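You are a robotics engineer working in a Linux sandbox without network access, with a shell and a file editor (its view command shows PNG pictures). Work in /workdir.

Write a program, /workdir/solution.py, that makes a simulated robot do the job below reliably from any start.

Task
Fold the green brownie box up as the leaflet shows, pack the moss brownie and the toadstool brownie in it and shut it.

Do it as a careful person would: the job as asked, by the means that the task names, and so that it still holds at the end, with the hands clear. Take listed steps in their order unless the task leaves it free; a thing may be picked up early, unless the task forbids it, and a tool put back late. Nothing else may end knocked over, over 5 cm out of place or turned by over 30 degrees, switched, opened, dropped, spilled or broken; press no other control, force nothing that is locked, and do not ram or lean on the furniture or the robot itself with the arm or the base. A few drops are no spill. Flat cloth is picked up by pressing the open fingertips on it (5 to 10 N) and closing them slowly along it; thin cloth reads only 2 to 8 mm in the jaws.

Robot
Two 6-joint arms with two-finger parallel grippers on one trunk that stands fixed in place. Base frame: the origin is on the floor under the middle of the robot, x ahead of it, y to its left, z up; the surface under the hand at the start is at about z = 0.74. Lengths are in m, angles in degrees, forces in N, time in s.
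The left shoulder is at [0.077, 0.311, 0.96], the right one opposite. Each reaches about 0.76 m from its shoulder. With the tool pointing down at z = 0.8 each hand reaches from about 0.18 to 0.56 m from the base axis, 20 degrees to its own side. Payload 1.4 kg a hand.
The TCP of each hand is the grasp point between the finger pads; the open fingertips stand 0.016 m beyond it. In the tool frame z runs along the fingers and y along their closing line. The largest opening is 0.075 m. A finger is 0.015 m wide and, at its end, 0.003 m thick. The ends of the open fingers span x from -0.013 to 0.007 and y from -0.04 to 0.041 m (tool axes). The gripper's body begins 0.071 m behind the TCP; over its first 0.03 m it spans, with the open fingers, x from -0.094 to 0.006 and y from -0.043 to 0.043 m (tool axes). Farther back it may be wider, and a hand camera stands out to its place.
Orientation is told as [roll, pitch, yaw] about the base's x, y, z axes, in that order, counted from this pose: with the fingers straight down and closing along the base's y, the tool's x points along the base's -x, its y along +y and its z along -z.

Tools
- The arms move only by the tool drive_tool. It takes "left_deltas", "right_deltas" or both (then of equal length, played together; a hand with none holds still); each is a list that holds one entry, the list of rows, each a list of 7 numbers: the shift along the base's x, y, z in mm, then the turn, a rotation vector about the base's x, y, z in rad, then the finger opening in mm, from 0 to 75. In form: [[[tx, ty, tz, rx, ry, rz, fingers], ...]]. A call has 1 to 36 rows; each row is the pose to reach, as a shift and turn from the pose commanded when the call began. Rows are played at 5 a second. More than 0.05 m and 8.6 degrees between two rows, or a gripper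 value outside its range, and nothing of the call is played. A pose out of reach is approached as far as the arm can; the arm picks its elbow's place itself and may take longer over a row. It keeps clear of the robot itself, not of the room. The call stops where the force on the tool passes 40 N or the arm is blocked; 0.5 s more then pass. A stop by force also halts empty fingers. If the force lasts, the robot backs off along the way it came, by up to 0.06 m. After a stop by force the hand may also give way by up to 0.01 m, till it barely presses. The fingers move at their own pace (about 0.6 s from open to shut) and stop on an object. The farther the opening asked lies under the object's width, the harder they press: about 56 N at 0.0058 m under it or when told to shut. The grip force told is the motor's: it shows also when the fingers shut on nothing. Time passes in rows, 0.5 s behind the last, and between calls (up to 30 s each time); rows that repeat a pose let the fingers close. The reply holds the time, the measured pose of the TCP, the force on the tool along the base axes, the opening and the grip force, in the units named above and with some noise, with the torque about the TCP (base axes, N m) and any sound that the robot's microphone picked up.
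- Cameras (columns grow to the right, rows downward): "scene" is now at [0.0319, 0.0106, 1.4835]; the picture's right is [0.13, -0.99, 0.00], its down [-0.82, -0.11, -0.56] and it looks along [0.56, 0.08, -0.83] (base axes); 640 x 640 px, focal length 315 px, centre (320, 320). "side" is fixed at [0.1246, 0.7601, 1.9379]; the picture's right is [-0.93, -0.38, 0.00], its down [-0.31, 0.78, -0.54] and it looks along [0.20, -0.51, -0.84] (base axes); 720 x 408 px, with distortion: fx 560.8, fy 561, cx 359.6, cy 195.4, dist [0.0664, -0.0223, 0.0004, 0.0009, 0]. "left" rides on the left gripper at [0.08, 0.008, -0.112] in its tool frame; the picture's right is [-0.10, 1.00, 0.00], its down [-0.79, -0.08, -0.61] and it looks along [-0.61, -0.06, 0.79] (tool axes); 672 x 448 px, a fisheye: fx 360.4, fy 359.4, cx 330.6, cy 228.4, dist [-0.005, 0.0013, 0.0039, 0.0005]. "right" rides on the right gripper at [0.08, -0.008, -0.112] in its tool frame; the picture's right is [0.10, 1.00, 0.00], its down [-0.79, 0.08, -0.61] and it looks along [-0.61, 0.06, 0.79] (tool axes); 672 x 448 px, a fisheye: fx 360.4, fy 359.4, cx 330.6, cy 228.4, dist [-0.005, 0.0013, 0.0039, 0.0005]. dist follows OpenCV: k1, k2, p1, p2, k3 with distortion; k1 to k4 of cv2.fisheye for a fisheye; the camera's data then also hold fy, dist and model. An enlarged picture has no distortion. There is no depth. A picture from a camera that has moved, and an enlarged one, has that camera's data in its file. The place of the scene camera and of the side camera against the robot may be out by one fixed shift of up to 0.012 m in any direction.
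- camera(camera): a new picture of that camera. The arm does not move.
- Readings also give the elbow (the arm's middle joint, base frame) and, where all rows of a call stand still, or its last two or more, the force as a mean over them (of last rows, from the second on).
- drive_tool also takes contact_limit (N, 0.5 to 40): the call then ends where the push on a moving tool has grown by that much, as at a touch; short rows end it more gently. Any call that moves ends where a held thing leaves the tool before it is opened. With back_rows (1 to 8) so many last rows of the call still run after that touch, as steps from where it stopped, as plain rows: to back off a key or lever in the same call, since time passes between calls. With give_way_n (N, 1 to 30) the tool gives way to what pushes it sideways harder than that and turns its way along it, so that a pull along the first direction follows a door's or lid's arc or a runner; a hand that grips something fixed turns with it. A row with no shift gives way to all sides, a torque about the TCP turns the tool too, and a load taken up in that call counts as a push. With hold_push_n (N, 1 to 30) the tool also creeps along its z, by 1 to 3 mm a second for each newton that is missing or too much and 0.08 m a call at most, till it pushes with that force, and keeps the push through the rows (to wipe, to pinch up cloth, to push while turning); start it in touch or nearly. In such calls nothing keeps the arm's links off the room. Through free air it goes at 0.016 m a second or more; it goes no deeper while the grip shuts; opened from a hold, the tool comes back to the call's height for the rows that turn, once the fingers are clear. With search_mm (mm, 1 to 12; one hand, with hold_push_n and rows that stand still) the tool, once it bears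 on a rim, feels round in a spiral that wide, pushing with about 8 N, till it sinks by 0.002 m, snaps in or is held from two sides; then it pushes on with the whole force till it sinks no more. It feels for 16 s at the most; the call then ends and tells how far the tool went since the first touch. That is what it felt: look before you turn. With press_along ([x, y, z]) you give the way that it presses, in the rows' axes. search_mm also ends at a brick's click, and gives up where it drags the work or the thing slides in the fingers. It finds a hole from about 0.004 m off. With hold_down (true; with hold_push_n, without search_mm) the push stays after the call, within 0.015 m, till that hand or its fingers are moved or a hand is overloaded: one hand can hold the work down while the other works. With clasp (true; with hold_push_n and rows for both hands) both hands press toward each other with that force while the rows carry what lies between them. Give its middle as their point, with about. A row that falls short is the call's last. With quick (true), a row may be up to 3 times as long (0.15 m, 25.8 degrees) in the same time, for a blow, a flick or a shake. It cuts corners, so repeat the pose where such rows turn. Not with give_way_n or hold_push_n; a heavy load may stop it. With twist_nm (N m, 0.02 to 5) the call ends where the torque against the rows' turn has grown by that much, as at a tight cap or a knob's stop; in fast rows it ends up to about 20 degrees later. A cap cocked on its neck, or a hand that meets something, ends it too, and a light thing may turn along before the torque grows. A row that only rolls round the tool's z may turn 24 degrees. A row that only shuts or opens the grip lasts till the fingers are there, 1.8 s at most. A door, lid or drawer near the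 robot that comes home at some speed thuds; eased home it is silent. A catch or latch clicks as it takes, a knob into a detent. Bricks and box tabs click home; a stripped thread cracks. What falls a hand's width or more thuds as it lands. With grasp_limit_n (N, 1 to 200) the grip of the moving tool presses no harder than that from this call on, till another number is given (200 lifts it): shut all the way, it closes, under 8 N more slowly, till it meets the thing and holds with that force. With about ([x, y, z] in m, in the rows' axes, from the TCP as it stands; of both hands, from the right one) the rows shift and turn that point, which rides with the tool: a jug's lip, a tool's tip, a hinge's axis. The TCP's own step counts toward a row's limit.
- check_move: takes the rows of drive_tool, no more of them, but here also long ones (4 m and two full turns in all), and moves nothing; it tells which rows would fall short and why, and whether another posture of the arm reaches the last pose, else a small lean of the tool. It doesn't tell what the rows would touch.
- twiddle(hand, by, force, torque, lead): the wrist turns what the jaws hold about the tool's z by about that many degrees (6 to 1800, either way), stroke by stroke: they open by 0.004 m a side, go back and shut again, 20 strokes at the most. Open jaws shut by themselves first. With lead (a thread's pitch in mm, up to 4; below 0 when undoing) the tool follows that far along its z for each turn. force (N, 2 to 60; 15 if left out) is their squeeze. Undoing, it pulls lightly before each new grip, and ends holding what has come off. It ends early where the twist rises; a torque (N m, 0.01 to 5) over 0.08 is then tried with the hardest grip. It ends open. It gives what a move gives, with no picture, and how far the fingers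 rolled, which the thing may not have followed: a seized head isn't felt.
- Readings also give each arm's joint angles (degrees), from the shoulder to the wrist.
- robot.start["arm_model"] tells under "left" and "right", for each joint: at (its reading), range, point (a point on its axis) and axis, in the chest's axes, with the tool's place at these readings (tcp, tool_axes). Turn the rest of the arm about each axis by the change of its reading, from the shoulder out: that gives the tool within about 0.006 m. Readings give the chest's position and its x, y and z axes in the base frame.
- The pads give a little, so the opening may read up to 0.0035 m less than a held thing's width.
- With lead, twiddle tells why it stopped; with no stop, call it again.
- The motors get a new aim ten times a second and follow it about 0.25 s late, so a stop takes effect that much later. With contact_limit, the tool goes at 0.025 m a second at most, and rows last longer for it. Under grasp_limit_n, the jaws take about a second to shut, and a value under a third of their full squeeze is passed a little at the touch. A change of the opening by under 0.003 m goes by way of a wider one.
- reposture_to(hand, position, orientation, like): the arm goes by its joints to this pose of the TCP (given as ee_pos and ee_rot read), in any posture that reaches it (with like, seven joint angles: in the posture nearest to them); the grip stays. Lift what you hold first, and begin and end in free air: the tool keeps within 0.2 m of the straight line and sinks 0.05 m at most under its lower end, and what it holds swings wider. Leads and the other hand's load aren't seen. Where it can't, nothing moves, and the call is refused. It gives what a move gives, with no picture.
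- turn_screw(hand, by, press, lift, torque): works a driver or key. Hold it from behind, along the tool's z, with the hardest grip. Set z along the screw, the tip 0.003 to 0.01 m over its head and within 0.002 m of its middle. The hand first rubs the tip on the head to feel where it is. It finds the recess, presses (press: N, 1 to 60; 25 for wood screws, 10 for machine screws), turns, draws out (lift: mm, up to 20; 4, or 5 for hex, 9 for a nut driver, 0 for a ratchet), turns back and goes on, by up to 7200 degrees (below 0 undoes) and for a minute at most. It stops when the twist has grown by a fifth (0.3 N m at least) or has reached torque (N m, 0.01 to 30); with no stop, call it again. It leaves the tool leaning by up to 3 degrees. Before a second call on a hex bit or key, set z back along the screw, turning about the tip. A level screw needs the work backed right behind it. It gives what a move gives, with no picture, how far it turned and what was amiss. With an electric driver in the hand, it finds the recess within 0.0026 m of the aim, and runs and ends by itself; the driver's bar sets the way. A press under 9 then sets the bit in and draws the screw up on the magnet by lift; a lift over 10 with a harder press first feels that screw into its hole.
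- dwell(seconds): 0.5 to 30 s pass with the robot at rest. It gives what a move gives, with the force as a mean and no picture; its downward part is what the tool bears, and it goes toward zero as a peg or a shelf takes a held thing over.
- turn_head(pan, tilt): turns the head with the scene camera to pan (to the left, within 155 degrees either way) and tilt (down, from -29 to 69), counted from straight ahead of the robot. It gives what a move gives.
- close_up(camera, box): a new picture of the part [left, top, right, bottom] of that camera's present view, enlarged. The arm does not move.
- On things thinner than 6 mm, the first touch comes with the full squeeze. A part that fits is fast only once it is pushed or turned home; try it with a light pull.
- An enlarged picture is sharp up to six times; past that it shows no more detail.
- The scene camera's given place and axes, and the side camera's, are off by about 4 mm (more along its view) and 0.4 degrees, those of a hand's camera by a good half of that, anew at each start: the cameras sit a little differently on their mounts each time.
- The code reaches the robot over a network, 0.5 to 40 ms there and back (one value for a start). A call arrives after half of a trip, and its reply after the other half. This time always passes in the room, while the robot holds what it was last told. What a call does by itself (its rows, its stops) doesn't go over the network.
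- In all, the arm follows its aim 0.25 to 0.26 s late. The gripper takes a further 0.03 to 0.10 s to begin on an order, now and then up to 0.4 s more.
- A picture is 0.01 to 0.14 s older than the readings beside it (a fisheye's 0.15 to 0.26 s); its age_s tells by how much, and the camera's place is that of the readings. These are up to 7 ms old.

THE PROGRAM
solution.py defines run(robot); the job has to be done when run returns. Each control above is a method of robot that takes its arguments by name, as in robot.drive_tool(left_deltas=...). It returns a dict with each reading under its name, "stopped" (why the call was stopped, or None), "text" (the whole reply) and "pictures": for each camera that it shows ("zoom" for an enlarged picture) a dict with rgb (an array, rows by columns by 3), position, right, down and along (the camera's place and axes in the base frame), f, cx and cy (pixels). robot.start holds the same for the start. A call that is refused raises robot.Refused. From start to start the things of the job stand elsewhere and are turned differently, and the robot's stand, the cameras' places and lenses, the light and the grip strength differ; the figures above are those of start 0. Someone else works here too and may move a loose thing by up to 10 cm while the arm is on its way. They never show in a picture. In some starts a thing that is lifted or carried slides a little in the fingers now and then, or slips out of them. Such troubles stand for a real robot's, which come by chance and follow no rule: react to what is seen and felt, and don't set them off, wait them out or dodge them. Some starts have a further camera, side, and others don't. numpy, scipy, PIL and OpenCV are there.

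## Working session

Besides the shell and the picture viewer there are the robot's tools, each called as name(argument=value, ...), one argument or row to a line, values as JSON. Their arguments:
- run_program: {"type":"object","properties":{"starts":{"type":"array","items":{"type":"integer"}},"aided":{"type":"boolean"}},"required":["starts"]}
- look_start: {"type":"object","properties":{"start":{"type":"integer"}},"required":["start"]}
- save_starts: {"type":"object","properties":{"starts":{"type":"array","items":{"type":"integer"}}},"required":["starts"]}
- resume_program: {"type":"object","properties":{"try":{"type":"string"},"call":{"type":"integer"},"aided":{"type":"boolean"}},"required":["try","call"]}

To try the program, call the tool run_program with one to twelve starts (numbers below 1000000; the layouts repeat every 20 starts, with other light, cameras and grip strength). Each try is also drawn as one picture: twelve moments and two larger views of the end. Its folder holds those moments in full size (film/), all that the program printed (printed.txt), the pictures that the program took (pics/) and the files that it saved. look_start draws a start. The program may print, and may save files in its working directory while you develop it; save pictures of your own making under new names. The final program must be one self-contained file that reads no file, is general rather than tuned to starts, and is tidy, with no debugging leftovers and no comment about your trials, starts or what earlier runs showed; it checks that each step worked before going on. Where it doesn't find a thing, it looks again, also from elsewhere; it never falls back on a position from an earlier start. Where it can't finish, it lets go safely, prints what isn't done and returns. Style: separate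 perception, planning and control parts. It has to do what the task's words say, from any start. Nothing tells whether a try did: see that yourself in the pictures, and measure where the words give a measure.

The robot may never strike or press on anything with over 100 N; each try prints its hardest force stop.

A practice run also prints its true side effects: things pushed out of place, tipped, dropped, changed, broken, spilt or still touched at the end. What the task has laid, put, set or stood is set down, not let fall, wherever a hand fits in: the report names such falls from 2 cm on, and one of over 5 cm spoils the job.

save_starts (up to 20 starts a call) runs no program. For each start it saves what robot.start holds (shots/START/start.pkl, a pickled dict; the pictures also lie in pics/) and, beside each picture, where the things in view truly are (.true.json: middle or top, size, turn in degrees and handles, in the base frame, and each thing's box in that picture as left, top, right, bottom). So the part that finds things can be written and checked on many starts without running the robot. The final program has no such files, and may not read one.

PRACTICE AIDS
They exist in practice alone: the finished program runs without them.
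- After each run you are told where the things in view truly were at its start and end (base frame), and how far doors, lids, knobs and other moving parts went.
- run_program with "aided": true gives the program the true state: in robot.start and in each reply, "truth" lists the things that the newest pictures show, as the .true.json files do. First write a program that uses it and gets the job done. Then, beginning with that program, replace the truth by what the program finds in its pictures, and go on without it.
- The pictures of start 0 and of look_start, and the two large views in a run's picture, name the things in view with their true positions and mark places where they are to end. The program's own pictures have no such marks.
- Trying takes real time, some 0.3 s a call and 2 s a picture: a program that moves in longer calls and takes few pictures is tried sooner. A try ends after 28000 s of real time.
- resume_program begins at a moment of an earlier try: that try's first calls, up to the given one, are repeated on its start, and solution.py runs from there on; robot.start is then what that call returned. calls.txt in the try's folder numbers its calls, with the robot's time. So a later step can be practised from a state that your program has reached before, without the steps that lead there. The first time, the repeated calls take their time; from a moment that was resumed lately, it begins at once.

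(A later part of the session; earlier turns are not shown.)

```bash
def brownie_pick(brownie):
    """The brownie's pose with +y toward the left shoulder, and the least tilt and roll with which the arm reaches."""
    if brownie[:3, 1] @ (SHOULDER["left"] - brownie[:3, 3]) < 0:
        brownie = brownie @ pose(turn(Z, 180))
    for _, tilt, roll in sorted((t + 4 * abs(r), t, r) for t in range(18, 48, 2) for r in range(-15, 16, 3)):
        if all(joint_margin("left", lifted(brownie_grip(brownie, tilt, roll), z)) > 6 for z in (0, 40)):
            return brownie, tilt, roll
    raise Stumble("the brownie is out of reach")


BERTHS = {"moss brownie": shift(-29, -7, CARD) @ pose(turn(Y, 3)),
          "toadstool brownie": shift(30, -7, CARD) @ pose(turn(Y, -6))}


def upper_tip_at(y, z, slope, way, gap, x, lean=-10):
    """Fingers one above the other, pointing along way * y and down by `slope`."""
    return at([x, y, z], turn(X, way * (90 - slope)) @ turn(Y, lean) @ TOOL_DOWN, TIP + way * gap / 2 * Y)


def lid_pusher(wall, lid, slope, gap, off, force=0):
    """The upper fingertip behind the lid; the lower one ends up behind the back wall."""
    outward = unit(270 - wall - lid)
    point = np.array([-HALF, CARD / 2]) + WALL * unit(180 - wall) + 40 * unit(180 - wall - lid) + off * outward
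    return Step(upper_tip_at(*point, slope, 1, gap, 15), gap, [0, *-force * outward], rows=4)


LID_RAISE = [(60, 8, 25, 36, 4.5), (80, 18, 30, 46, 4.5), (90, 30, 35, 52, 4), (90, 45, 41, 52, 3), (90, 59, 45, 52, 2)]


def fence(y):
    """Shut fingers before the front wall."""
    return upper_tip_at(y, 35, 25, -1, 0, 0)


def flap_pusher(y, z, force=0):
    """The upper fingertip on the flap; pushed home, the lower one meets the front wall."""
    return Step(upper_tip_at(y, z, 22, -1, 50, 0), 50, force * np.array([0, -1, -0.2]), rows=3 if force else 1)


FLAP_TUCK = [(70, 118, 1), (62, 107, 4), (54, 100, 7), (54, 88, 7), (54, 74, 7)]


def lid_presser(z):
    return upper_tip_at(40, z, 60, -1, 0, 0, -15)


def joint_path(hand, poses):
    """Poses that lead from each of the given ones to the next by the joints."""
    path = []
    for A, B in zip(poses, poses[1:]):
        first, last = inverse_kinematics(hand, A), inverse_kinematics(hand, B)
        count = int(max(*np.divide(apart(A, B), [35, 7]), np.abs(last - first).max() / 8)) + 1
        path += [tool_pose(hand, q) for q in np.linspace(first, last, count + 1)[1:]]
    return path


def route(hand, start, goal, height, gap):
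    """Steps that rise to the height over the table, cross by the joints and come down to the goal."""
    def raised(T, level):
        return leaned_within_reach(hand, lifted(T, max(0, level - apply(T, TIP)[2])))

    def column(T):
        return [raised(T, z) for z in np.arange(TABLE + height, apply(T, TIP)[2] + 5, -30)[::-1]]

    up, down = column(start), column(goal)[::-1] + [goal]
    across = [raised(T, TABLE + height) for T in joint_path(hand, [(up or [start])[-1], down[0]])[:-1]]
    return [Step(T) for T in up] + [Step(T, gap) for T in across + down]
EOF
cat > src/d_control.py <<'EOF'


# ====================================================== control =======================================================

class Arms:
    """Drives the soft arms to true poses: makes up for their errors, their friction and their give under load."""
    STIFFNESS = np.radians([70.0, 70.0, 70.0, 25.0, 10.0, 10.0])  # N m for a degree of lag
    DEAD_BAND = np.array([0.35, 1.2, 1.0, 0.9, 0.8, 0.7])         # lag with which a joint comes to rest
    MOST_LAG, MOST_OFFSET = 9.0, 105.0                            # beyond these the robot takes the arm for blocked

    def __init__(self, robot, belief):
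        self.robot, self.belief, self.reading = robot, belief, robot.start
        self.aim = {h: self.read(h) for h in HANDS}
        self.opening = {h: self.gap(h) for h in HANDS}
        self.push = {h: np.zeros(3) for h in HANDS}
        self.band = {h: {1: self.DEAD_BAND.copy(), -1: -self.DEAD_BAND} for h in HANDS}
        self.heard, self.carrying = "", False

    def call(self, name, **arguments):
        try:
            reply = getattr(self.robot, name)(**arguments)
        except self.robot.Refused as refusal:
            raise Stumble(f"{name} was refused: {refusal}") from refusal
        if "left_ee_pos" in reply:
            self.reading = reply
        self.heard += str(reply.get("heard", ""))
        return reply

    def wait(self, seconds):
        self.call("dwell", seconds=seconds)

    def read(self, hand):
        R = Rotation.from_euler("xyz", self.reading[hand + "_ee_rot"], degrees=True).as_matrix() @ TOOL_DOWN
        return pose(R, 1000 * np.array(self.reading[hand + "_ee_pos"]))

    def joints(self, hand):
        return inverse_kinematics(hand, self.read(hand))

    def pose(self, hand):
        return tool_pose(hand, self.joints(hand) + self.belief.joint_errors(hand))

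    def gap(self, hand):
        return 1000 * self.reading[hand + "_finger_gap"]

    def force(self, hand):
        return np.array(self.reading[hand + "_contact_force"])

    def tip_moment(self, hand):
        return np.array(self.reading[hand + "_moment"]) - np.cross(self.read(hand)[:3, :3] @ TIP, self.force(hand)) / 1000

    def loaded(self, hand):
        return np.linalg.norm(self.push[hand]) > 5

    def move(self, pace=30.0, spin=6.0, free=True, **paths):
        """Plays each hand's steps, at most `pace` mm and `spin` degrees a row; `free` says that it touches nothing."""
        planned = {h: self._rows(h, steps, pace, spin) for h, steps in paths.items()}
        before = {h: self.joints(h) for h in paths}
        self._play({h: rows + rows[-1:] for h, (rows, _) in planned.items()})
        for h, (_, way) in planned.items():
            if free and not self.push[h].any():
                self._learn_friction(h, way, before[h])

    def reach(self, hand, T, gap=None, tolerance=2.0):
        """Moves through free air, and again while the fingertips are off by more than the tolerance."""
        for _ in range(3):
            self.move(**{hand: [Step(T, gap)]})
            if np.linalg.norm(apply(self.pose(hand), TIP) - apply(T, TIP)) < tolerance:
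                return

    def travel(self, height, **goals):
        """goals: hand -> (pose, opening)."""
        self.move(46, 8.2, **{h: route(h, self.pose(h), T, height, gap) for h, (T, gap) in goals.items()})

    def swing(self, hand, poses, gap=None):
        self.move(46, 8.2, **{hand: [Step(T, gap) for T in joint_path(hand, [self.pose(hand), *poses])]})

    def press(self, hand, force, rows=4):
        """Presses straight down from where the hand is; with no force it takes the load off."""
        self.move(free=False, **{hand: [Step(self.pose(hand), push=-force * Z, rows=rows)]})

    def nudge(self, hand, axis, degrees):
        """Turns the aim about the fingertips, whatever the load."""
        self._play({hand: [(about(apply(self.aim[hand], TIP), axis, degrees) @ self.aim[hand], self.opening[hand])]})

    def jaws(self, hand, gap, limit=None, rows=3):
        self._play({hand: [(self.aim[hand], gap)] * rows}, **({"grasp_limit_n": limit} if limit else {}))
        return self.gap(hand)

    def _rows(self, hand, steps, pace, spin):
        """The aims for the steps, and the way that each joint goes last."""
        T, gap, push, rest = self.pose(hand), self.opening[hand], self.push[hand], self.joints(hand)
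        low, high = self.band[hand][-1], self.band[hand][1]
        lead = np.clip(inverse_kinematics(hand, self.aim[hand]) - rest, low, high) * (not push.any())
        rows, way = [], np.zeros(6)
        for step in steps:
            count = int(np.ceil(max(step.rows, *np.divide(apart(T, step.T), [pace, spin]))))
            end_gap = gap if step.gap is None else step.gap
            for s in np.arange(1, count + 1) / count:
                here = blend(T, step.T, s)
                q = inverse_kinematics(hand, here) - self.belief.joint_errors(hand)
                moves = np.abs(q - rest) > 0.12
                way = np.where(moves, np.sign(q - rest), way)
                lead = np.where(moves, np.where(q > rest, high, low), lead)
                rest = np.where(moves, q, rest)
                lag = joint_torques(hand, q, push + (step.push - push) * s, apply(here, step.at)) / self.STIFFNESS
                offset = apart(here, tool_pose(hand, q + lag))[0]
                lag /= max(1.0, abs(lag[1]) / self.MOST_LAG, offset / self.MOST_OFFSET)
                rows.append((tool_pose(hand, q + lead + lag), gap + (end_gap - gap) * s))
            T, gap, push = step.T, end_gap, step.push
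        self.push[hand] = push
        return rows, way

    def _learn_friction(self, hand, way, before):
        q = self.joints(hand)
        lag = inverse_kinematics(hand, self.aim[hand]) - q
        for j in np.flatnonzero(way):
            side = int(way[j])
            band = self.band[hand][side]
            if abs(q[j] - before[j]) > 0.12 or side * lag[j] > side * band[j]:
                band[j] += 0.6 * (side * np.clip(side * lag[j], 0, 2.2 * self.DEAD_BAND[j]) - band[j])

    def _play(self, rows, **options):
        timeline = []
        for k in range(max(map(len, rows.values()))):
            timeline += self._bridged({h: r[min(k, len(r) - 1)] for h, r in rows.items()}, timeline and timeline[-1])
        while timeline:
            chunk, timeline = timeline[:36], timeline[36:]
            wanted = {h: (self.aim[h], self.opening[h]) for h in HANDS}
            deltas = {h + "_deltas": [[self._delta(h, *row[h]) for row in chunk]] for h in chunk[0]}
            reply = self.call("drive_tool", **deltas, **options)
            cut = reply["stopped"] or next((f"{key}: {reply[key]}" for key in reply if "out of reach" in key), None)
            for h in chunk[0]:
                self.aim[h], self.opening[h] = chunk[-1][h]
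            if not cut:
                continue
            self.aim = {h: self.read(h) for h in HANDS}
            row = re.search(r"row (\d+)", cut)
            if self.carrying or not row or "held thing left" not in cut:
                self.push = {h: np.zeros(3) for h in HANDS}
                self.opening.update({h: self.gap(h) for h in chunk[0] if self.opening[h] > self.gap(h)})
                raise Stumble(cut)
            rest = [{**wanted, **later} for later in chunk[int(row.group(1)) - 1:] + timeline]
            timeline = self._bridged(rest[0]) + rest[1:]

    def _bridged(self, row, start=None):
        """The row, cut up into as many as the robot takes."""
        start = start or {h: (self.aim[h], self.opening[h]) for h in row}
        spans = np.array([apart(start[h][0], row[h][0]) for h in row])
        parts = int(np.ceil(max(1, (spans / [48.0, 8.3]).max())))
        return [{h: (blend(start[h][0], row[h][0], i / parts), row[h][1]) for h in row} for i in range(1, parts + 1)]

    def _delta(self, hand, T, gap):
        A = self.aim[hand]
        return [float(n) for n in (*T[:3, 3] - A[:3, 3], *rotvec(T[:3, :3] @ A[:3, :3].T), np.clip(gap, 0, 75))]
EOF
cat > src/e_job.py <<'EOF'


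# ====================================================== the job =======================================================

class Job:
    EARS = ("near front ear", "far front ear", "far back ear", "near back ear")
    FRONT = ("front wall", "wall top", "inner wall")
    LID = ("back wall", "lid", "flap", "near wing", "far wing")

    def __init__(self, robot):
        self.belief = Belief()
        self.arms = Arms(robot, self.belief)
        self.eyes = Eyes(self.arms, self.belief)
        self.pinning = set()    # hands that press the card onto the table
        self.tray_grip = None   # the left hand's pose in the card's frame while it holds the tray
        self.clicked, self.packed = False, set()

    def stages(self):
        """What is to be done, in order: its name, its test, the step that does it, and the creases that this moves."""
        def folded(name, least):
            return lambda: self.angle(name) >= least

        sides = [("near side", "far side"), ("far side", "near side")]
        return [
            ("find the blank", lambda: self.belief.base is not None, self.survey, ()),
            *[(f"loosen the {n}", folded(n, 6.5), partial(self.loosen_side, n), (n,)) for n in sides[0]],
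            *[(f"fold the {n} up", folded(n, 86), partial(self.fold_side, n), (n, *ears_of(n))) for n in sides[1]],
            *[(f"fold the {n} in", folded(n, 80), partial(self.fold_ear, n), (n, PANELS[n][0])) for n in self.EARS],
            ("roll the front wall over", lambda: self.angle(*self.FRONT) > 225, self.roll_wall, self.FRONT),
            ("click its tabs home", lambda: self.clicked, self.click_wall, self.FRONT[1:]),
            *[(f"fold the {n} up", folded(n, 88), partial(self.fold_wing, n), self.LID) for n in self.LID[:2:-1]],
            ("fold the flap up", folded("flap", 45), self.fold_flap, self.LID),
            *[(f"pack the {n}", partial(self.packed.__contains__, n), partial(self.pack, n), ()) for n in BERTHS],
            ("shut the lid", lambda: self.angle("back wall", "lid") > 173, self.shut_lid, self.LID[:3])]

    def run(self, tries=5):
        stages = self.stages()
        for k, (name, done, step, creases) in enumerate(stages):
            for _ in range(tries):
                if not done():
                    self.attempt(name, step, creases)
            if not done():
                self.clear_off()
                print("Not done: " + "; ".join(stage[0] for stage in stages[k:]) + ".")
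                return
        print("The box is folded, packed and shut.")

    def attempt(self, name, step, creases):
        try:
            step()
        except Stumble as trouble:
            print(f"Trying to {name}: {trouble}")
            self.recover(creases)

    # ------------------------------------------------- common moves -------------------------------------------------

    def angle(self, *names):
        return sum(self.belief.angles[name] for name in names)

    def move(self, pace=30.0, spin=6.0, free=True, **paths):
        """As Arms.move, with the steps in the card's frame."""
        self.arms.move(pace, spin, free, **{h: [step.placed(self.belief.base) for step in path]
                                            for h, path in paths.items()})

    def approach(self, hand, plan, gap, height=110, also=()):
        """Goes to the pose plan() by the card and looks; follows if the card proves to be elsewhere."""
        for _ in range(3):
            goal = self.belief.base @ plan()
            self.arms.travel(height, **{hand: (goal, gap)})
            self.eyes.look(hand, *also)
            if apart(goal, self.belief.base @ plan())[0] < 20:
                return
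        raise Stumble("the card keeps shifting")

    def rise(self, hand, height, gap=None):
        T = self.arms.pose(hand)
        self.arms.move(free=False, **{hand: [Step(T, rows=4 if self.arms.loaded(hand) else 1),
                                             Step(leaned_within_reach(hand, lifted(T, height)), gap)]})
        self.pinning.discard(hand)

    def pin(self, hand, T, gap=0, force=18):
        """Presses the card onto the table with the fingertips."""
        self.approach(hand, lambda: lifted(T, 25), gap, 130)
        self.arms.reach(hand, self.belief.base @ lifted(T, 8), tolerance=3)
        self.move(free=False, **{hand: [Step(lifted(T, -4), rows=3)]})
        self.arms.press(hand, force, 8)
        self.pinning.add(hand)
        self.belief.stir(3, 1)

    def grasp(self, hand, limit, widths=(0.8, 6)):
        if not widths[0] < self.arms.jaws(hand, 0, limit) < widths[1]:
            raise Stumble(f"the {hand} jaws closed to {self.arms.gap(hand):.1f} mm")

    def park(self, *hands):
        self.arms.travel(170, **{h: (parked(h), 75) for h in hands})

    def clear_off(self):
        """Sets down and lets go of whatever is held and takes both hands away."""
        def let_go(hand):
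            self.arms.press(hand, 0)
            self.arms.jaws(hand, max(self.arms.gap(hand) + 15, 25))
            self.arms.move(free=False, **{hand: [Step(leaned_within_reach(hand, backed(self.arms.pose(hand), 55)))]})

        self.arms.carrying, self.pinning = False, set()
        moves = [partial(let_go, "right"), partial(let_go, "left"), partial(self.park, "right"),
                 partial(self.park, "left")]
        if self.tray_grip is not None:
            moves.insert(1, partial(self.move_tray, (bearing(self.belief.base[:3, 0]), 0)))
        for move in moves:
            with suppress(Stumble):
                move()
        self.tray_grip = None

    def recover(self, creases):
        self.clear_off()
        if self.belief.base is not None:
            self.belief.stir(15, 6)
            self.belief.loosen(creases, 20)
            with suppress(Stumble):
                self.eyes.look("scene")

    def survey(self):
        self.park(*HANDS)
        try:
            self.eyes.find_card()
        except Stumble:
            self.belief.base = None
            raise

    # --------------------------------------------------- the tray ---------------------------------------------------

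    def drag_blank(self, goal):
        """Drags the flat blank under two fingertips to where the hands can work on it."""
        for _ in range(8):
            distance, angle = apart(self.belief.base, goal)
            if distance < 12 and angle < 3:
                return
            stage = blend(self.belief.base, goal, min(1, 40 / (angle + 1e-6)))
            self.pin("right", blank_presser(self.belief.base, stage), 75, 12)
            grip = inv(self.belief.base) @ self.arms.pose("right")
            aim = end = stage @ grip
            way = (end - self.arms.pose("right"))[:3, 3] * [1, 1, 0]
            push = 6 * way / np.linalg.norm(way) - 12 * Z
            self.arms.move(15, right=[Step(self.arms.pose("right"), push=push), Step(aim, push=push)])
            for _ in range(5):
                here = self.arms.pose("right")
                short, unturned = (end - here)[:3, 3] * [1, 1, 0], np.degrees(rotvec((end @ inv(here))[:3, :3])[2])
                if np.linalg.norm(short) < 5 and abs(unturned) < 1.5:
                    break
                aim = twist(np.r_[short, 0, 0, unturned], aim[:3, 3]) @ aim
                self.arms.move(15, right=[Step(aim, push=push, rows=2)])
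            self.belief.put(flattened(self.arms.pose("right") @ inv(grip)), 8, 3)
            self.rise("right", 50)
            self.eyes.look("scene", "right")
        raise Stumble("the blank doesn't follow")

    def loosen_side(self, name):
        """Pinches a flat side between its rim and the base and rolls it, so that it stays a little off the table."""
        self.drag_blank(BLANK_SPOTS[name])
        self.approach("right", lambda: side_pinch(name, 25)[0], 75, 100)
        base, (down, outer) = self.belief.base, side_pinch(name, 1)
        axis = -PANELS[name][1][0] * base[:3, 1]
        self.arms.reach("right", base @ lifted(down, 8))
        self.move(right=[Step(lifted(down, 1)), Step(down, push=-20 * Z, at=outer, rows=6)])
        moments = []
        for _ in range(25):  # roll on the outer tip till the inner one bears as well
            moments.append(self.arms.tip_moment("right") @ axis)
            if moments[-1] < max(moments) - 0.03 * self.arms.force("right")[2]:
                break
            self.arms.nudge("right", axis, 0.6)
        gap = self.arms.jaws("right", WALL - 12, 20, rows=1)
        T, inner = self.arms.pose("right"), outer * [1, -gap / 75, 1]
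        self.arms.move(spin=8, right=[Step(about(apply(T, inner), axis, roll) @ T, push=-17 * Z, at=inner)
                                      for roll in np.linspace(0, 33, 9)[1:]])
        self.arms.jaws("right", 75)
        self.rise("right", 60)
        self.belief.stir(7, 2)
        self.belief.expect({name: 8}, 5)
        self.eyes.look("scene", "right")

    def fold_side(self, name, bend=154):
        """One hand holds the base down; a finger of the other bends the side over till it will stay upright."""
        hand, ears, first = SIDE_PUSHER[name], ears_of(name), max(0, self.angle(name) - 25)
        self.approach(hand, lambda: lifted(side_pusher(name, first, 50 if first else 76).T, 25), 75, 130)
        self.pin(OTHER[hand], BASE_HOLD[OTHER[hand]])
        self.eyes.look(hand)
        if first:
            entry = [side_pusher(name, first)]
        else:
            self.arms.reach(hand, self.belief.base @ lifted(side_pusher(name, 0, 74).T, 6))
            self.arms.reach(hand, self.belief.base @ side_pusher(name, 1, 73).T)
            entry = [side_pusher(name, 4, 45)]
        aim = bend - 4
        self.move(8, free=False, **{hand: entry + [side_pusher(name, a, force=4) for a in np.linspace(first + 10, aim, 15)]})
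        self.belief.expect({name: aim - 8}, 9)
        for _ in range(3):
            self.belief.stir(3, 1, 0.6)
            self.belief.expect(dict.fromkeys(ears, min(0, 2.8 * (136 - self.angle(name)))), 18)
            self.eyes.look(hand, "scene")
            short = bend - self.angle(name)
            if short < 2 or aim >= 175:
                break
            aim = min(175, aim + 0.8 * short)
            self.move(free=False, **{hand: [side_pusher(name, aim, force=5)] * 2})
            self.belief.expect({name: self.angle(name) + 0.6 * short}, 1 + 0.4 * short)
        self.arms.wait(14)
        way_back = [side_pusher(name, a, 54) for a in np.linspace(aim, 82, 6)]
        self.move(15, free=False, **{hand: way_back + [Step(lifted(way_back[-1].T, 50), 50)]})
        self.belief.expect({name: lasting_fold(self.angle(name))}, 4)
        self.belief.expect({ear: -lasting_fold(-self.angle(ear)) for ear in ears}, 8)
        self.rise(OTHER[hand], 110)
        self.belief.stir(4, 1.5)
        self.eyes.look(hand, "scene")

    def fold_ear(self, name, bend=152):
        """The left hand holds the blank down; the right takes the ear from above and turns it on its crease."""
        side = PANELS[name][0]
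        if "left" not in self.pinning:
            self.approach("right", lambda: at([0, -60, 130], leaning(0, -10)), 44, 130)
            self.pin("left", WALL_HOLD)

        def facing():
            return max(self.angle(name), 0 if name == "far front ear" else -12)

        def grip(depth):
            return ear_grip(name, self.angle(side), self.angle(name), depth, facing())

        self.approach("right", lambda: grip(-15), 44)
        self.move(right=[Step(grip(20))])
        self.grasp("right", 30)
        first, lean = facing(), self.angle(side)
        self.move(spin=8, free=False, right=[Step(ear_grip(name, np.interp(a, [first, first + 30], [lean, 87]), a))
                                             for a in np.linspace(first, bend, 22)])
        self.arms.wait(8)
        self.move(spin=8, free=False, right=[Step(ear_grip(name, np.interp(a, [90, 120], [89, 87]), a))
                                             for a in np.linspace(bend, 90, 9)[1:]])
        self.arms.jaws("right", 24, rows=2)
        self.move(right=[Step(ear_grip(name, 89, 90, -30))])
        self.belief.stir(2.5, 1, 0.5)
        self.belief.expect({name: 88}, 6)
        self.belief.expect({side: 88}, 3)
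        self.eyes.look("right")

    def roll_wall(self):
        """The right hand holds the tray by its near side; a left finger raises the front wall and rolls it over."""
        if "left" in self.pinning:
            self.rise("left", 40)
        first, roll = max(14, self.angle("front wall") - 12), max(2, self.angle(*self.FRONT[1:]))
        under = wall_roller(first, roll, 45, x=-30)
        self.approach("right", lambda: side_grip(-15), 36)
        self.approach("left", lambda: shift(0, 35, 15) @ under.T, 0, 60 if first < 15 else 150)
        self.move(right=[Step(side_grip(28))])
        self.grasp("right", 200)
        grip = inv(self.belief.base) @ self.arms.pose("right")
        tipped = about([0, -HALF, 0], X, 10 if first < 15 else 0) @ grip
        self.move(free=False, right=[Step(tipped, rows=4)], left=[Step(shift(0, 32, 0) @ under.T, rows=4)])
        self.move(12, left=[under])
        self.move(free=False, right=[Step(grip, rows=3), Step(grip, push=-10 * Z, rows=4)])
        self.move(14, free=False, left=[wall_roller(a, max(roll, 0.2 * a), 45, x=a / 3 - 30, force=2)
                                        for a in np.linspace(first, 86, 12)])
        stages = [blend(self.belief.base, tray_at(TRAY_YAW, 0), s) for s in np.linspace(0, 1, 12)]
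        self.arms.move(free=False, right=[Step(B @ grip, push=-3 * Z) for B in stages],
                       left=[wall_roller(86, max(roll, 17), 45, x=0, force=2).placed(B) for B in stages])
        self.arms.press("right", 10)
        self.belief.put(flattened(self.arms.pose("right") @ inv(grip)), 5, 2.5, 0.7)
        self.belief.expect({"front wall": 85, "wall top": max(roll, 12) / 2, "inner wall": max(roll, 12) / 2}, 7)
        self.belief.loosen(("near side", *self.EARS[:2]), 3)
        self.eyes.look("scene", "left", "right")
        self.move(7, 4, False, left=[wall_roller(*state, force=4) for state in WALL_ROLL])
        self.belief.stir(3, 1.5, 0.7)
        self.belief.expect({"front wall": 90, "near side": 90, "far side": 90, **dict.fromkeys(self.EARS[:2], 90)}, 1.5)
        self.belief.expect({"wall top": 90, "inner wall": 62}, 10)
        self.eyes.look("left", "scene")
        if self.angle(*self.FRONT) < 225:
            raise Stumble("the inner wall didn't go over the ears")
        self.move(free=False, left=[Step(wall_grip(30), 24, rows=4)])
        self.arms.press("right", 0, 3)
        self.arms.jaws("right", 24, rows=2)
        self.move(right=[Step(side_grip(-40))])
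        self.belief.stir(4, 2, 0.6)

    def click_wall(self):
        """Squeezes the rolled wall low down, presses on it and eases the grip, so that the tabs drop into the slots."""
        if apart(self.arms.pose("left"), self.belief.base @ wall_grip(30))[0] > 25:
            self.approach("left", lambda: wall_grip(80, 66), 44)
        else:
            self.park("right")
            self.eyes.look("left")
        self.move(free=False, left=[Step(wall_grip(30, 66), 44, rows=3), Step(wall_grip(12, 66), rows=4),
                                    Step(wall_grip(12), 34, rows=3)])
        self.arms.heard = ""
        self.grasp("left", 200, (3, 16))
        self.move(free=False, left=[Step(wall_grip(12), rows=4)])
        self.arms.press("left", 12)
        for limit in (20, 8):
            self.arms.jaws("left", 0, limit, rows=4)
        if "click" not in self.arms.heard:
            self.arms.press("left", 22)
        self.arms.press("left", 0, 3)
        self.arms.move(free=False, left=[Step(self.arms.pose("left"), 30, rows=4)])
        self.move(left=[Step(wall_grip(78), 36)])
        self.belief.stir(5, 2)
        self.belief.expect({"wall top": 84, "inner wall": 95 if "click" in self.arms.heard else 75}, 10)
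        self.eyes.look("left", "scene")
        self.clicked = "click" in self.arms.heard or self.angle(*self.FRONT[1:]) > 176

    # ---------------------------------------------------- the lid ---------------------------------------------------

    def take_tray(self):
        if self.tray_grip is None:
            if apart(self.arms.pose("left"), self.belief.base @ wall_grip(78))[0] > 25:
                self.approach("left", lambda: wall_grip(78), 36)
            self.move(left=[Step(wall_grip(22))])
            self.grasp("left", 25, (5, 14))
            self.belief.stir(3, 1.5)
            self.eyes.look("left")
            self.tray_grip = inv(self.belief.base) @ self.arms.pose("left")

    def tray_step(self, yaw, tilt):
        return Step(tray_at(yaw, tilt) @ self.tray_grip, push=-4 * Z)

    def move_tray(self, *places):
        """Takes the held tray through these (yaw, tilt)."""
        self.arms.move(spin=5, free=False, left=[self.tray_step(*place) for place in places])
        self.note_tray(places[-1][1])

    def note_tray(self, tilt):
        if self.arms.gap("left") < 3:
            self.tray_grip = None
            raise Stumble("the tray slipped out of the left hand")
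        base = self.arms.pose("left") @ inv(self.tray_grip)
        self.belief.put(base if tilt else flattened(base), 4, 2, 2.5 if tilt else 0.5)

    def take_lid_part(self, grip, gap):
        """Takes a wing or the flap, at the pose grip(), from behind the lid with the right hand."""
        self.eyes.look("scene", "left")
        self.arms.swing("right", [backed(self.belief.base @ grip(), 70)], gap)
        self.eyes.look("right")
        self.arms.reach("right", backed(self.belief.base @ grip(), 35), tolerance=4)
        self.move(15, right=[Step(grip())])
        self.grasp("right", 200)

    def leave_lid_part(self):
        self.arms.jaws("right", 30, rows=2)
        self.arms.move(right=[Step(backed(self.arms.pose("right"), 55))])
        self.eyes.look("scene", "right")
        self.arms.move(right=[Step(backed(self.arms.pose("right"), 30))])

    def fold_wing(self, name, bend=159):
        """With the tray tipped forward the lid hangs in the air, and the right hand can take a wing and turn it."""
        def lead(*states):  # each is the tray's tilt and the angles of back wall, lid and wing
            states = between(states)
            grips = [tray_at(WING_YAW, tilt) @ wing_grip(name, {"back wall": wall, "lid": lid, name: wing})
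                     for tilt, wall, lid, wing in states]
            self.arms.move(45, 9, False, left=[self.tray_step(WING_YAW, tilt) for tilt in states[:, 0]],
                           right=[Step(T) for T in grips])

        self.take_tray()
        flat = self.angle("back wall") < 25
        tilt = 45 if flat else 15
        ahead = backed(tray_at(WING_YAW, tilt) @ wing_grip(name, self.belief.angles), 85)
        self.arms.swing("right", [ahead], 50)
        if flat:
            self.move_tray((-5, 0), (-5, 20), (-12, 35), (-25, 45), (WING_YAW, 45))
        else:
            self.move_tray((WING_YAW, tilt))
        self.belief.loosen(("back wall", "lid"), 2)
        self.take_lid_part(lambda: wing_grip(name, self.belief.angles), 50)
        state = (tilt, self.angle("back wall"), self.angle("lid"), self.angle(name))
        if flat:
            lead(state, (0, 60, 4, 10), (0, 101, -11, 10))
            self.arms.wait(6)
            state = (0, 101, -11, 10)
        if name == "far wing":
            bent, end = (0, 68, 4, bend), (15, 48, 2, 93)
            lead(state, (0, 68, 4, max(80, state[3])), bent)
        else:
            bent, end = (*state[:3], bend), (*state[:3], 93)
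            lead(state, bent)
        self.arms.wait(12)
        lead(bent, end)
        self.note_tray(end[0])
        self.belief.expect({name: 93, "back wall": 40 if flat else self.angle("back wall")}, 6)
        self.belief.loosen(("lid", "flap"), 3)
        self.leave_lid_part()

    def fold_flap(self, bend=100):
        """Folds the flap only part of the way: its spring is what will hold the lid shut."""
        def lead(*states):
            self.move(spin=8, free=False, right=[Step(flap_grip(dict(zip(self.LID, s)))) for s in between(states)])

        self.take_tray()
        self.move_tray((bearing(self.belief.base[:3, 0]), 0), (TRAY_YAW, 0))
        self.belief.loosen(("back wall", "lid"), 2)
        self.take_lid_part(lambda: flap_grip(self.belief.angles), 60)
        wall, lid, flap = (self.angle(name) for name in self.LID[:3])
        lead((wall, lid, flap), (wall + 4, lid - 4, bend))
        self.arms.wait(6)
        lead((wall + 4, lid - 4, bend), (wall, lid, 56))
        self.note_tray(0)
        self.belief.expect({"flap": 56}, 6)
        self.belief.loosen(("back wall", "lid"), 2)
        self.leave_lid_part()

    # ---------------------------------------------- packing and shutting --------------------------------------------

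    def release_tray(self):
        if self.tray_grip is not None:
            self.arms.press("left", 0, 3)
            self.arms.jaws("left", 30, rows=2)
            self.tray_grip = None
            self.move(left=[Step(wall_grip(85))])
            self.belief.stir(4, 2)

    def pack(self, name):
        self.release_tray()
        self.park(*HANDS)
        self.arms.wait(0.5)
        self.eyes.look("scene")
        brownie = self.eyes.find_brownie(name)
        if not self.lies_well(brownie):
            self.carry(name, brownie)
            self.park("left")
            self.belief.stir(3, 1.5)
            self.eyes.look("scene")
            brownie = self.eyes.find_brownie(name)
        if self.lies_well(brownie):
            self.packed.add(name)

    def lies_well(self, brownie):
        """Whether it lies in the tray and leaves room for the wings and the flap."""
        corners = apply(inv(self.belief.base) @ brownie, block((-0.5, 0.5), (-0.5, 0.5), (0,)) * BROWNIE)
        return np.abs(corners[:, 0]).max() < 63 and -HALF < corners[:, 1].min() and corners[:, 1].max() < 50

    def carry(self, name, brownie):
        opening = 60 if in_tray(self.belief.base, brownie) else 72
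        for _ in range(3):
            brownie, tilt, roll = brownie_pick(brownie)
            self.arms.travel(110, left=(lifted(brownie_grip(brownie, tilt, roll), 40), opening))
            self.arms.wait(0.5)
            expected, brownie = brownie, self.eyes.measure_brownie(self.eyes.view("left"), name, brownie, 110)
            if brownie is None:
                raise Stumble(f"the {name} isn't under the hand")
            distance, angle = apart(expected, brownie)
            if distance < 15 and angle < 10:
                break
        grip = brownie_grip(brownie, tilt, roll)
        self.arms.reach("left", lifted(grip, 20))
        self.arms.move(free=False, left=[Step(grip, rows=3)])
        self.grasp("left", 7, (35, 54))
        berth = brownie_grip(BERTHS[name], tilt, roll)
        self.arms.carrying = True
        self.arms.travel(92, left=(self.belief.base @ lifted(berth, 75), None))
        self.eyes.look("left")
        if self.arms.gap("left") < 30:
            raise Stumble(f"the {name} slipped out of the hand")
        self.arms.reach("left", self.belief.base @ lifted(berth, 26))
        self.move(free=False, left=[Step(lifted(berth, 0.5), rows=4)])
        self.arms.carrying = False
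        self.arms.jaws("left", 56)
        self.move(15, left=[Step(lifted(berth, 30)), Step(lifted(berth, 80))])

    def shut_lid(self):
        """The right hand swings the lid forward against the left, which then tucks the flap in and presses."""
        self.approach("left", lambda: fence(92), 0)
        self.move(left=[Step(fence(74.5))])
        behind = lid_pusher(min(50, self.angle("back wall") + self.angle("lid") / 3), 0, 20, 30, 22).T
        way = [upper_tip_at(-260, 220, 70, 1, 30, 15), upper_tip_at(-250, 100, 35, 1, 30, 15), behind]
        self.arms.swing("right", [self.belief.base @ T for T in way], 30)
        self.move(free=False, right=[lid_pusher(*state, force=2) for state in LID_RAISE])
        self.move(left=[Step(fence(115)), flap_pusher(115, 150)])
        self.belief.stir(5, 3, 0.5)
        self.belief.expect({"back wall": 89}, 3)
        self.belief.expect({"lid": 58}, 8)
        self.eyes.look("scene", "left", "right")
        if self.angle("back wall", "lid") < 135:
            raise Stumble("the wings didn't go in")
        self.move(left=[flap_pusher(70, 150)])
        self.move(free=False, left=[flap_pusher(*state) for state in FLAP_TUCK])
        self.move(free=False, left=[Step(flap_pusher(95, 76).T, rows=4)])
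        self.belief.stir(4, 2, 0.5)
        self.belief.expect({"back wall": 87}, 3)
        self.belief.expect({"lid": 73, "flap": 90}, 12)
        self.eyes.look("left", "scene")
        if self.angle("flap") < 85:
            raise Stumble("the flap didn't go in")
        self.move(left=[Step(flap_pusher(95, 150).T, 0), Step(lid_presser(125))])
        self.move(free=False, left=[Step(lid_presser(66), rows=10), Step(lid_presser(66), push=-14 * Z, rows=5)])
        self.arms.move(free=False, right=[Step(backed(self.arms.pose("right"), 60))])
        self.arms.wait(15)
        self.rise("left", 55)
        self.park(*HANDS)
        self.arms.wait(3)
        self.belief.stir(4, 2)
        self.belief.expect({"back wall": 89, "lid": 88, "flap": 91}, 4)
        self.eyes.look("scene")


def run(robot):
    Job(robot).run()
EOF
python3 - <<'EOF'
s=open('src/a_geometry.py').read()
s=s.replace("import re\n","import re\nfrom contextlib import suppress\nfrom functools import partial\n")
s=s.replace('''def panel_poses(''','''def ears_of(side):
    return [name for name in CREASES if PANELS[name][0] == side]


def panel_poses(''')
open('src/a_geometry.py','w').write(s)
EOF
cat > dry.py <<'EOF'
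# kinematic dry run: perfect arm, belief follows expectations; reports margins, hand gaps, platform and card clearance per stage
import off
from v2 import *
class Fake:
    class Refused(Exception): pass
    def __init__(s,st):
        r=pickle.load(open(f'{D}/../shots/{st}/start.pkl','rb')); s.T={h:rpose(r,h) for h in HANDS}; s.g={h:75 for h in HANDS}; s.t=0; s.start=s.rep(); s.rows=[]; s.shut=2
    def rep(s):
        r={'stopped':None,'heard':'click'}
        for h in HANDS:
            r[h+'_ee_pos']=s.T[h][:3,3]/1000; r[h+'_ee_rot']=Rotation.from_matrix(s.T[h][:3,:3]@TOOL_DOWN).as_euler('xyz',degrees=True); r[h+'_finger_gap']=s.g[h]/1000; r[h+'_contact_force']=[0,0,-1]; r[h+'_moment']=[0,0,0]
        return r
    def dwell(s,seconds): s.t+=seconds; return s.rep()
    def drive_tool(s,**k):
        A=dict(s.T); ds={h:k[h+'_deltas'][0] for h in HANDS if h+'_deltas' in k}
        for i in range(len(next(iter(ds.values())))):
            for h,d in ds.items():
                s.T[h]=pose(Rotation.from_rotvec(d[i][3:6]).as_matrix()@A[h][:3,:3],A[h][:3,3]+d[i][:3]); s.g[h]=d[i][6] or WID.get(stage[0][:4],2)*(h=='left' or stage[0][:4] not in WID)+2*(h=='right' and stage[0][:4] in WID)
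            f=sys._getframe(); ls=[]
            while f:
                if f.f_code.co_filename.endswith('e_job.py'): ls.append(f.f_lineno)
                f=f.f_back
            s.rows.append((dict(s.T),dict(s.g),list(ds),ls[-3] if len(ls)>2 else 0,job.belief.base,job.belief.angles)); s.t+=.2
        s.t+=.5; return s.rep()
WID={'clic':9,'wing':9,'flap':9,'pack':45}; stage=['']
Arms.STIFFNESS=Arms.STIFFNESS*1e4; Arms.DEAD_BAND=Arms.DEAD_BAND*0
st=int(sys.argv[1]); T=truth(st); robot=Fake(st); job=Job(robot); t=T['green brownie box']; placed=set()
def brown(n):
    if n in placed: return job.belief.base@pose(p=BERTHS[n][:3,3])
    return pose(turn(Z,T[n]['yaw']),np.array(T[n]['centre'])*1000-[0,0,10])
job.eyes.find_card=lambda:job.belief.put(on_table(*np.array(t['centre'][:2])*1000,t['yaw']-180),1,1)
job.eyes.look=lambda *c:robot.dwell(1.5); job.eyes.find_brownie=brown; job.eyes.view=lambda c:None; job.eyes.measure_brownie=lambda v,n,near,r:near
c0=job.carry; job.carry=lambda n,b:(c0(n,b),placed.add(n))
only=sys.argv[2].split(',') if len(sys.argv)>2 else ['']
for name,done,step,cr in job.stages():
    stage[0]='wing' if 'wing' in name else 'flap' if 'flap' in name else name; robot.rows=[]
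    for i in range(2):
        if not done(): step()
    if any(o in name for o in only):
        R=robot.rows[::2]; w=lambda f:'%.0f@%d'%min((f(r),r[3]) for r in R)
        def cg(r,ign):
            if r[4] is None: return 99
            return min([99]+[v for h in r[2] for k,v in off.box_gaps(r[0][h],r[1][h],r[4],r[5],skip=40).items() if k in ign])
        print(f'{name:28s} t{robot.t:4.0f} done={done()} joint',w(lambda r:min(joint_margin(h,r[0][h]) for h in r[2])),'hands',w(lambda r:off.hands_gap(r[0]['left'],r[1]['left'],r[0]['right'],r[1]['right'])),'body',w(lambda r:min(off.body_gap(h,r[0][h]) for h in r[2])),'card',w(lambda r:cg(r,PANELS)),'table',w(lambda r:cg(r,['table'])))
    if name.startswith(only[-1]) and only[-1]: break
EOF
time python3 dry.py 13
```

```text
find the blank               t   2 done=True joint 17@0 hands 501@0 body 72@0 card 99@0 table 99@0
loosen the near side         t  33 done=True joint 17@0 hands 431@0 body 83@0 card 99@0 table 99@0
loosen the far side          t  65 done=True joint 9@83 hands 451@83 body 90@77 card 99@0 table 99@0
fold the far side up         t 119 done=True joint 12@0 hands 30@0 body 49@0 card 99@0 table 99@0
fold the near side up        t 169 done=True joint 15@69 hands 10@0 body 22@0 card 8@0 table 99@0
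fold the near front ear in   t 211 done=True joint 28@0 hands 31@0 body 49@0 card 99@0 table 99@0
fold the far front ear in    t 238 done=True joint 6@0 hands 47@0 body 76@0 card 99@0 table 99@0
fold the far back ear in     t 265 done=True joint 19@0 hands 124@0 body 120@0 card 99@0 table 99@0
fold the near back ear in    t 291 done=True joint 29@0 hands 149@0 body 49@0 card 99@0 table 99@0
roll the front wall over     t 331 done=True joint 23@0 hands 1@0 body 19@0 card -1@0 table 99@0
click its tabs home          t 351 done=True joint 22@0 hands 2@0 body 70@0 card -1@0 table 99@0
fold the far wing up         t 404 done=True joint 10@0 hands 75@0 body 70@62 card -1@0 table 99@0
fold the near wing up        t 442 done=True joint 14@0 hands 158@0 body 22@62 card -1@0 table 99@0
fold the flap up             t 470 done=True joint 12@0 hands 48@62 body 52@0 card -1@0 table 99@0
pack the moss brownie        t 505 done=True joint 12@0 hands 191@62 body 70@62 card 0@0 table 99@0
pack the toadstool brownie   t 533 done=True joint 15@0 hands 223@0 body 75@0 card 2@0 table 99@0
shut the lid                 t 591 done=True joint 14@0 hands 74@0 body 75@0 card -1@0 table 99@0
real	1m9.600s
user	1m6.219s
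sys	0m2.064s
```

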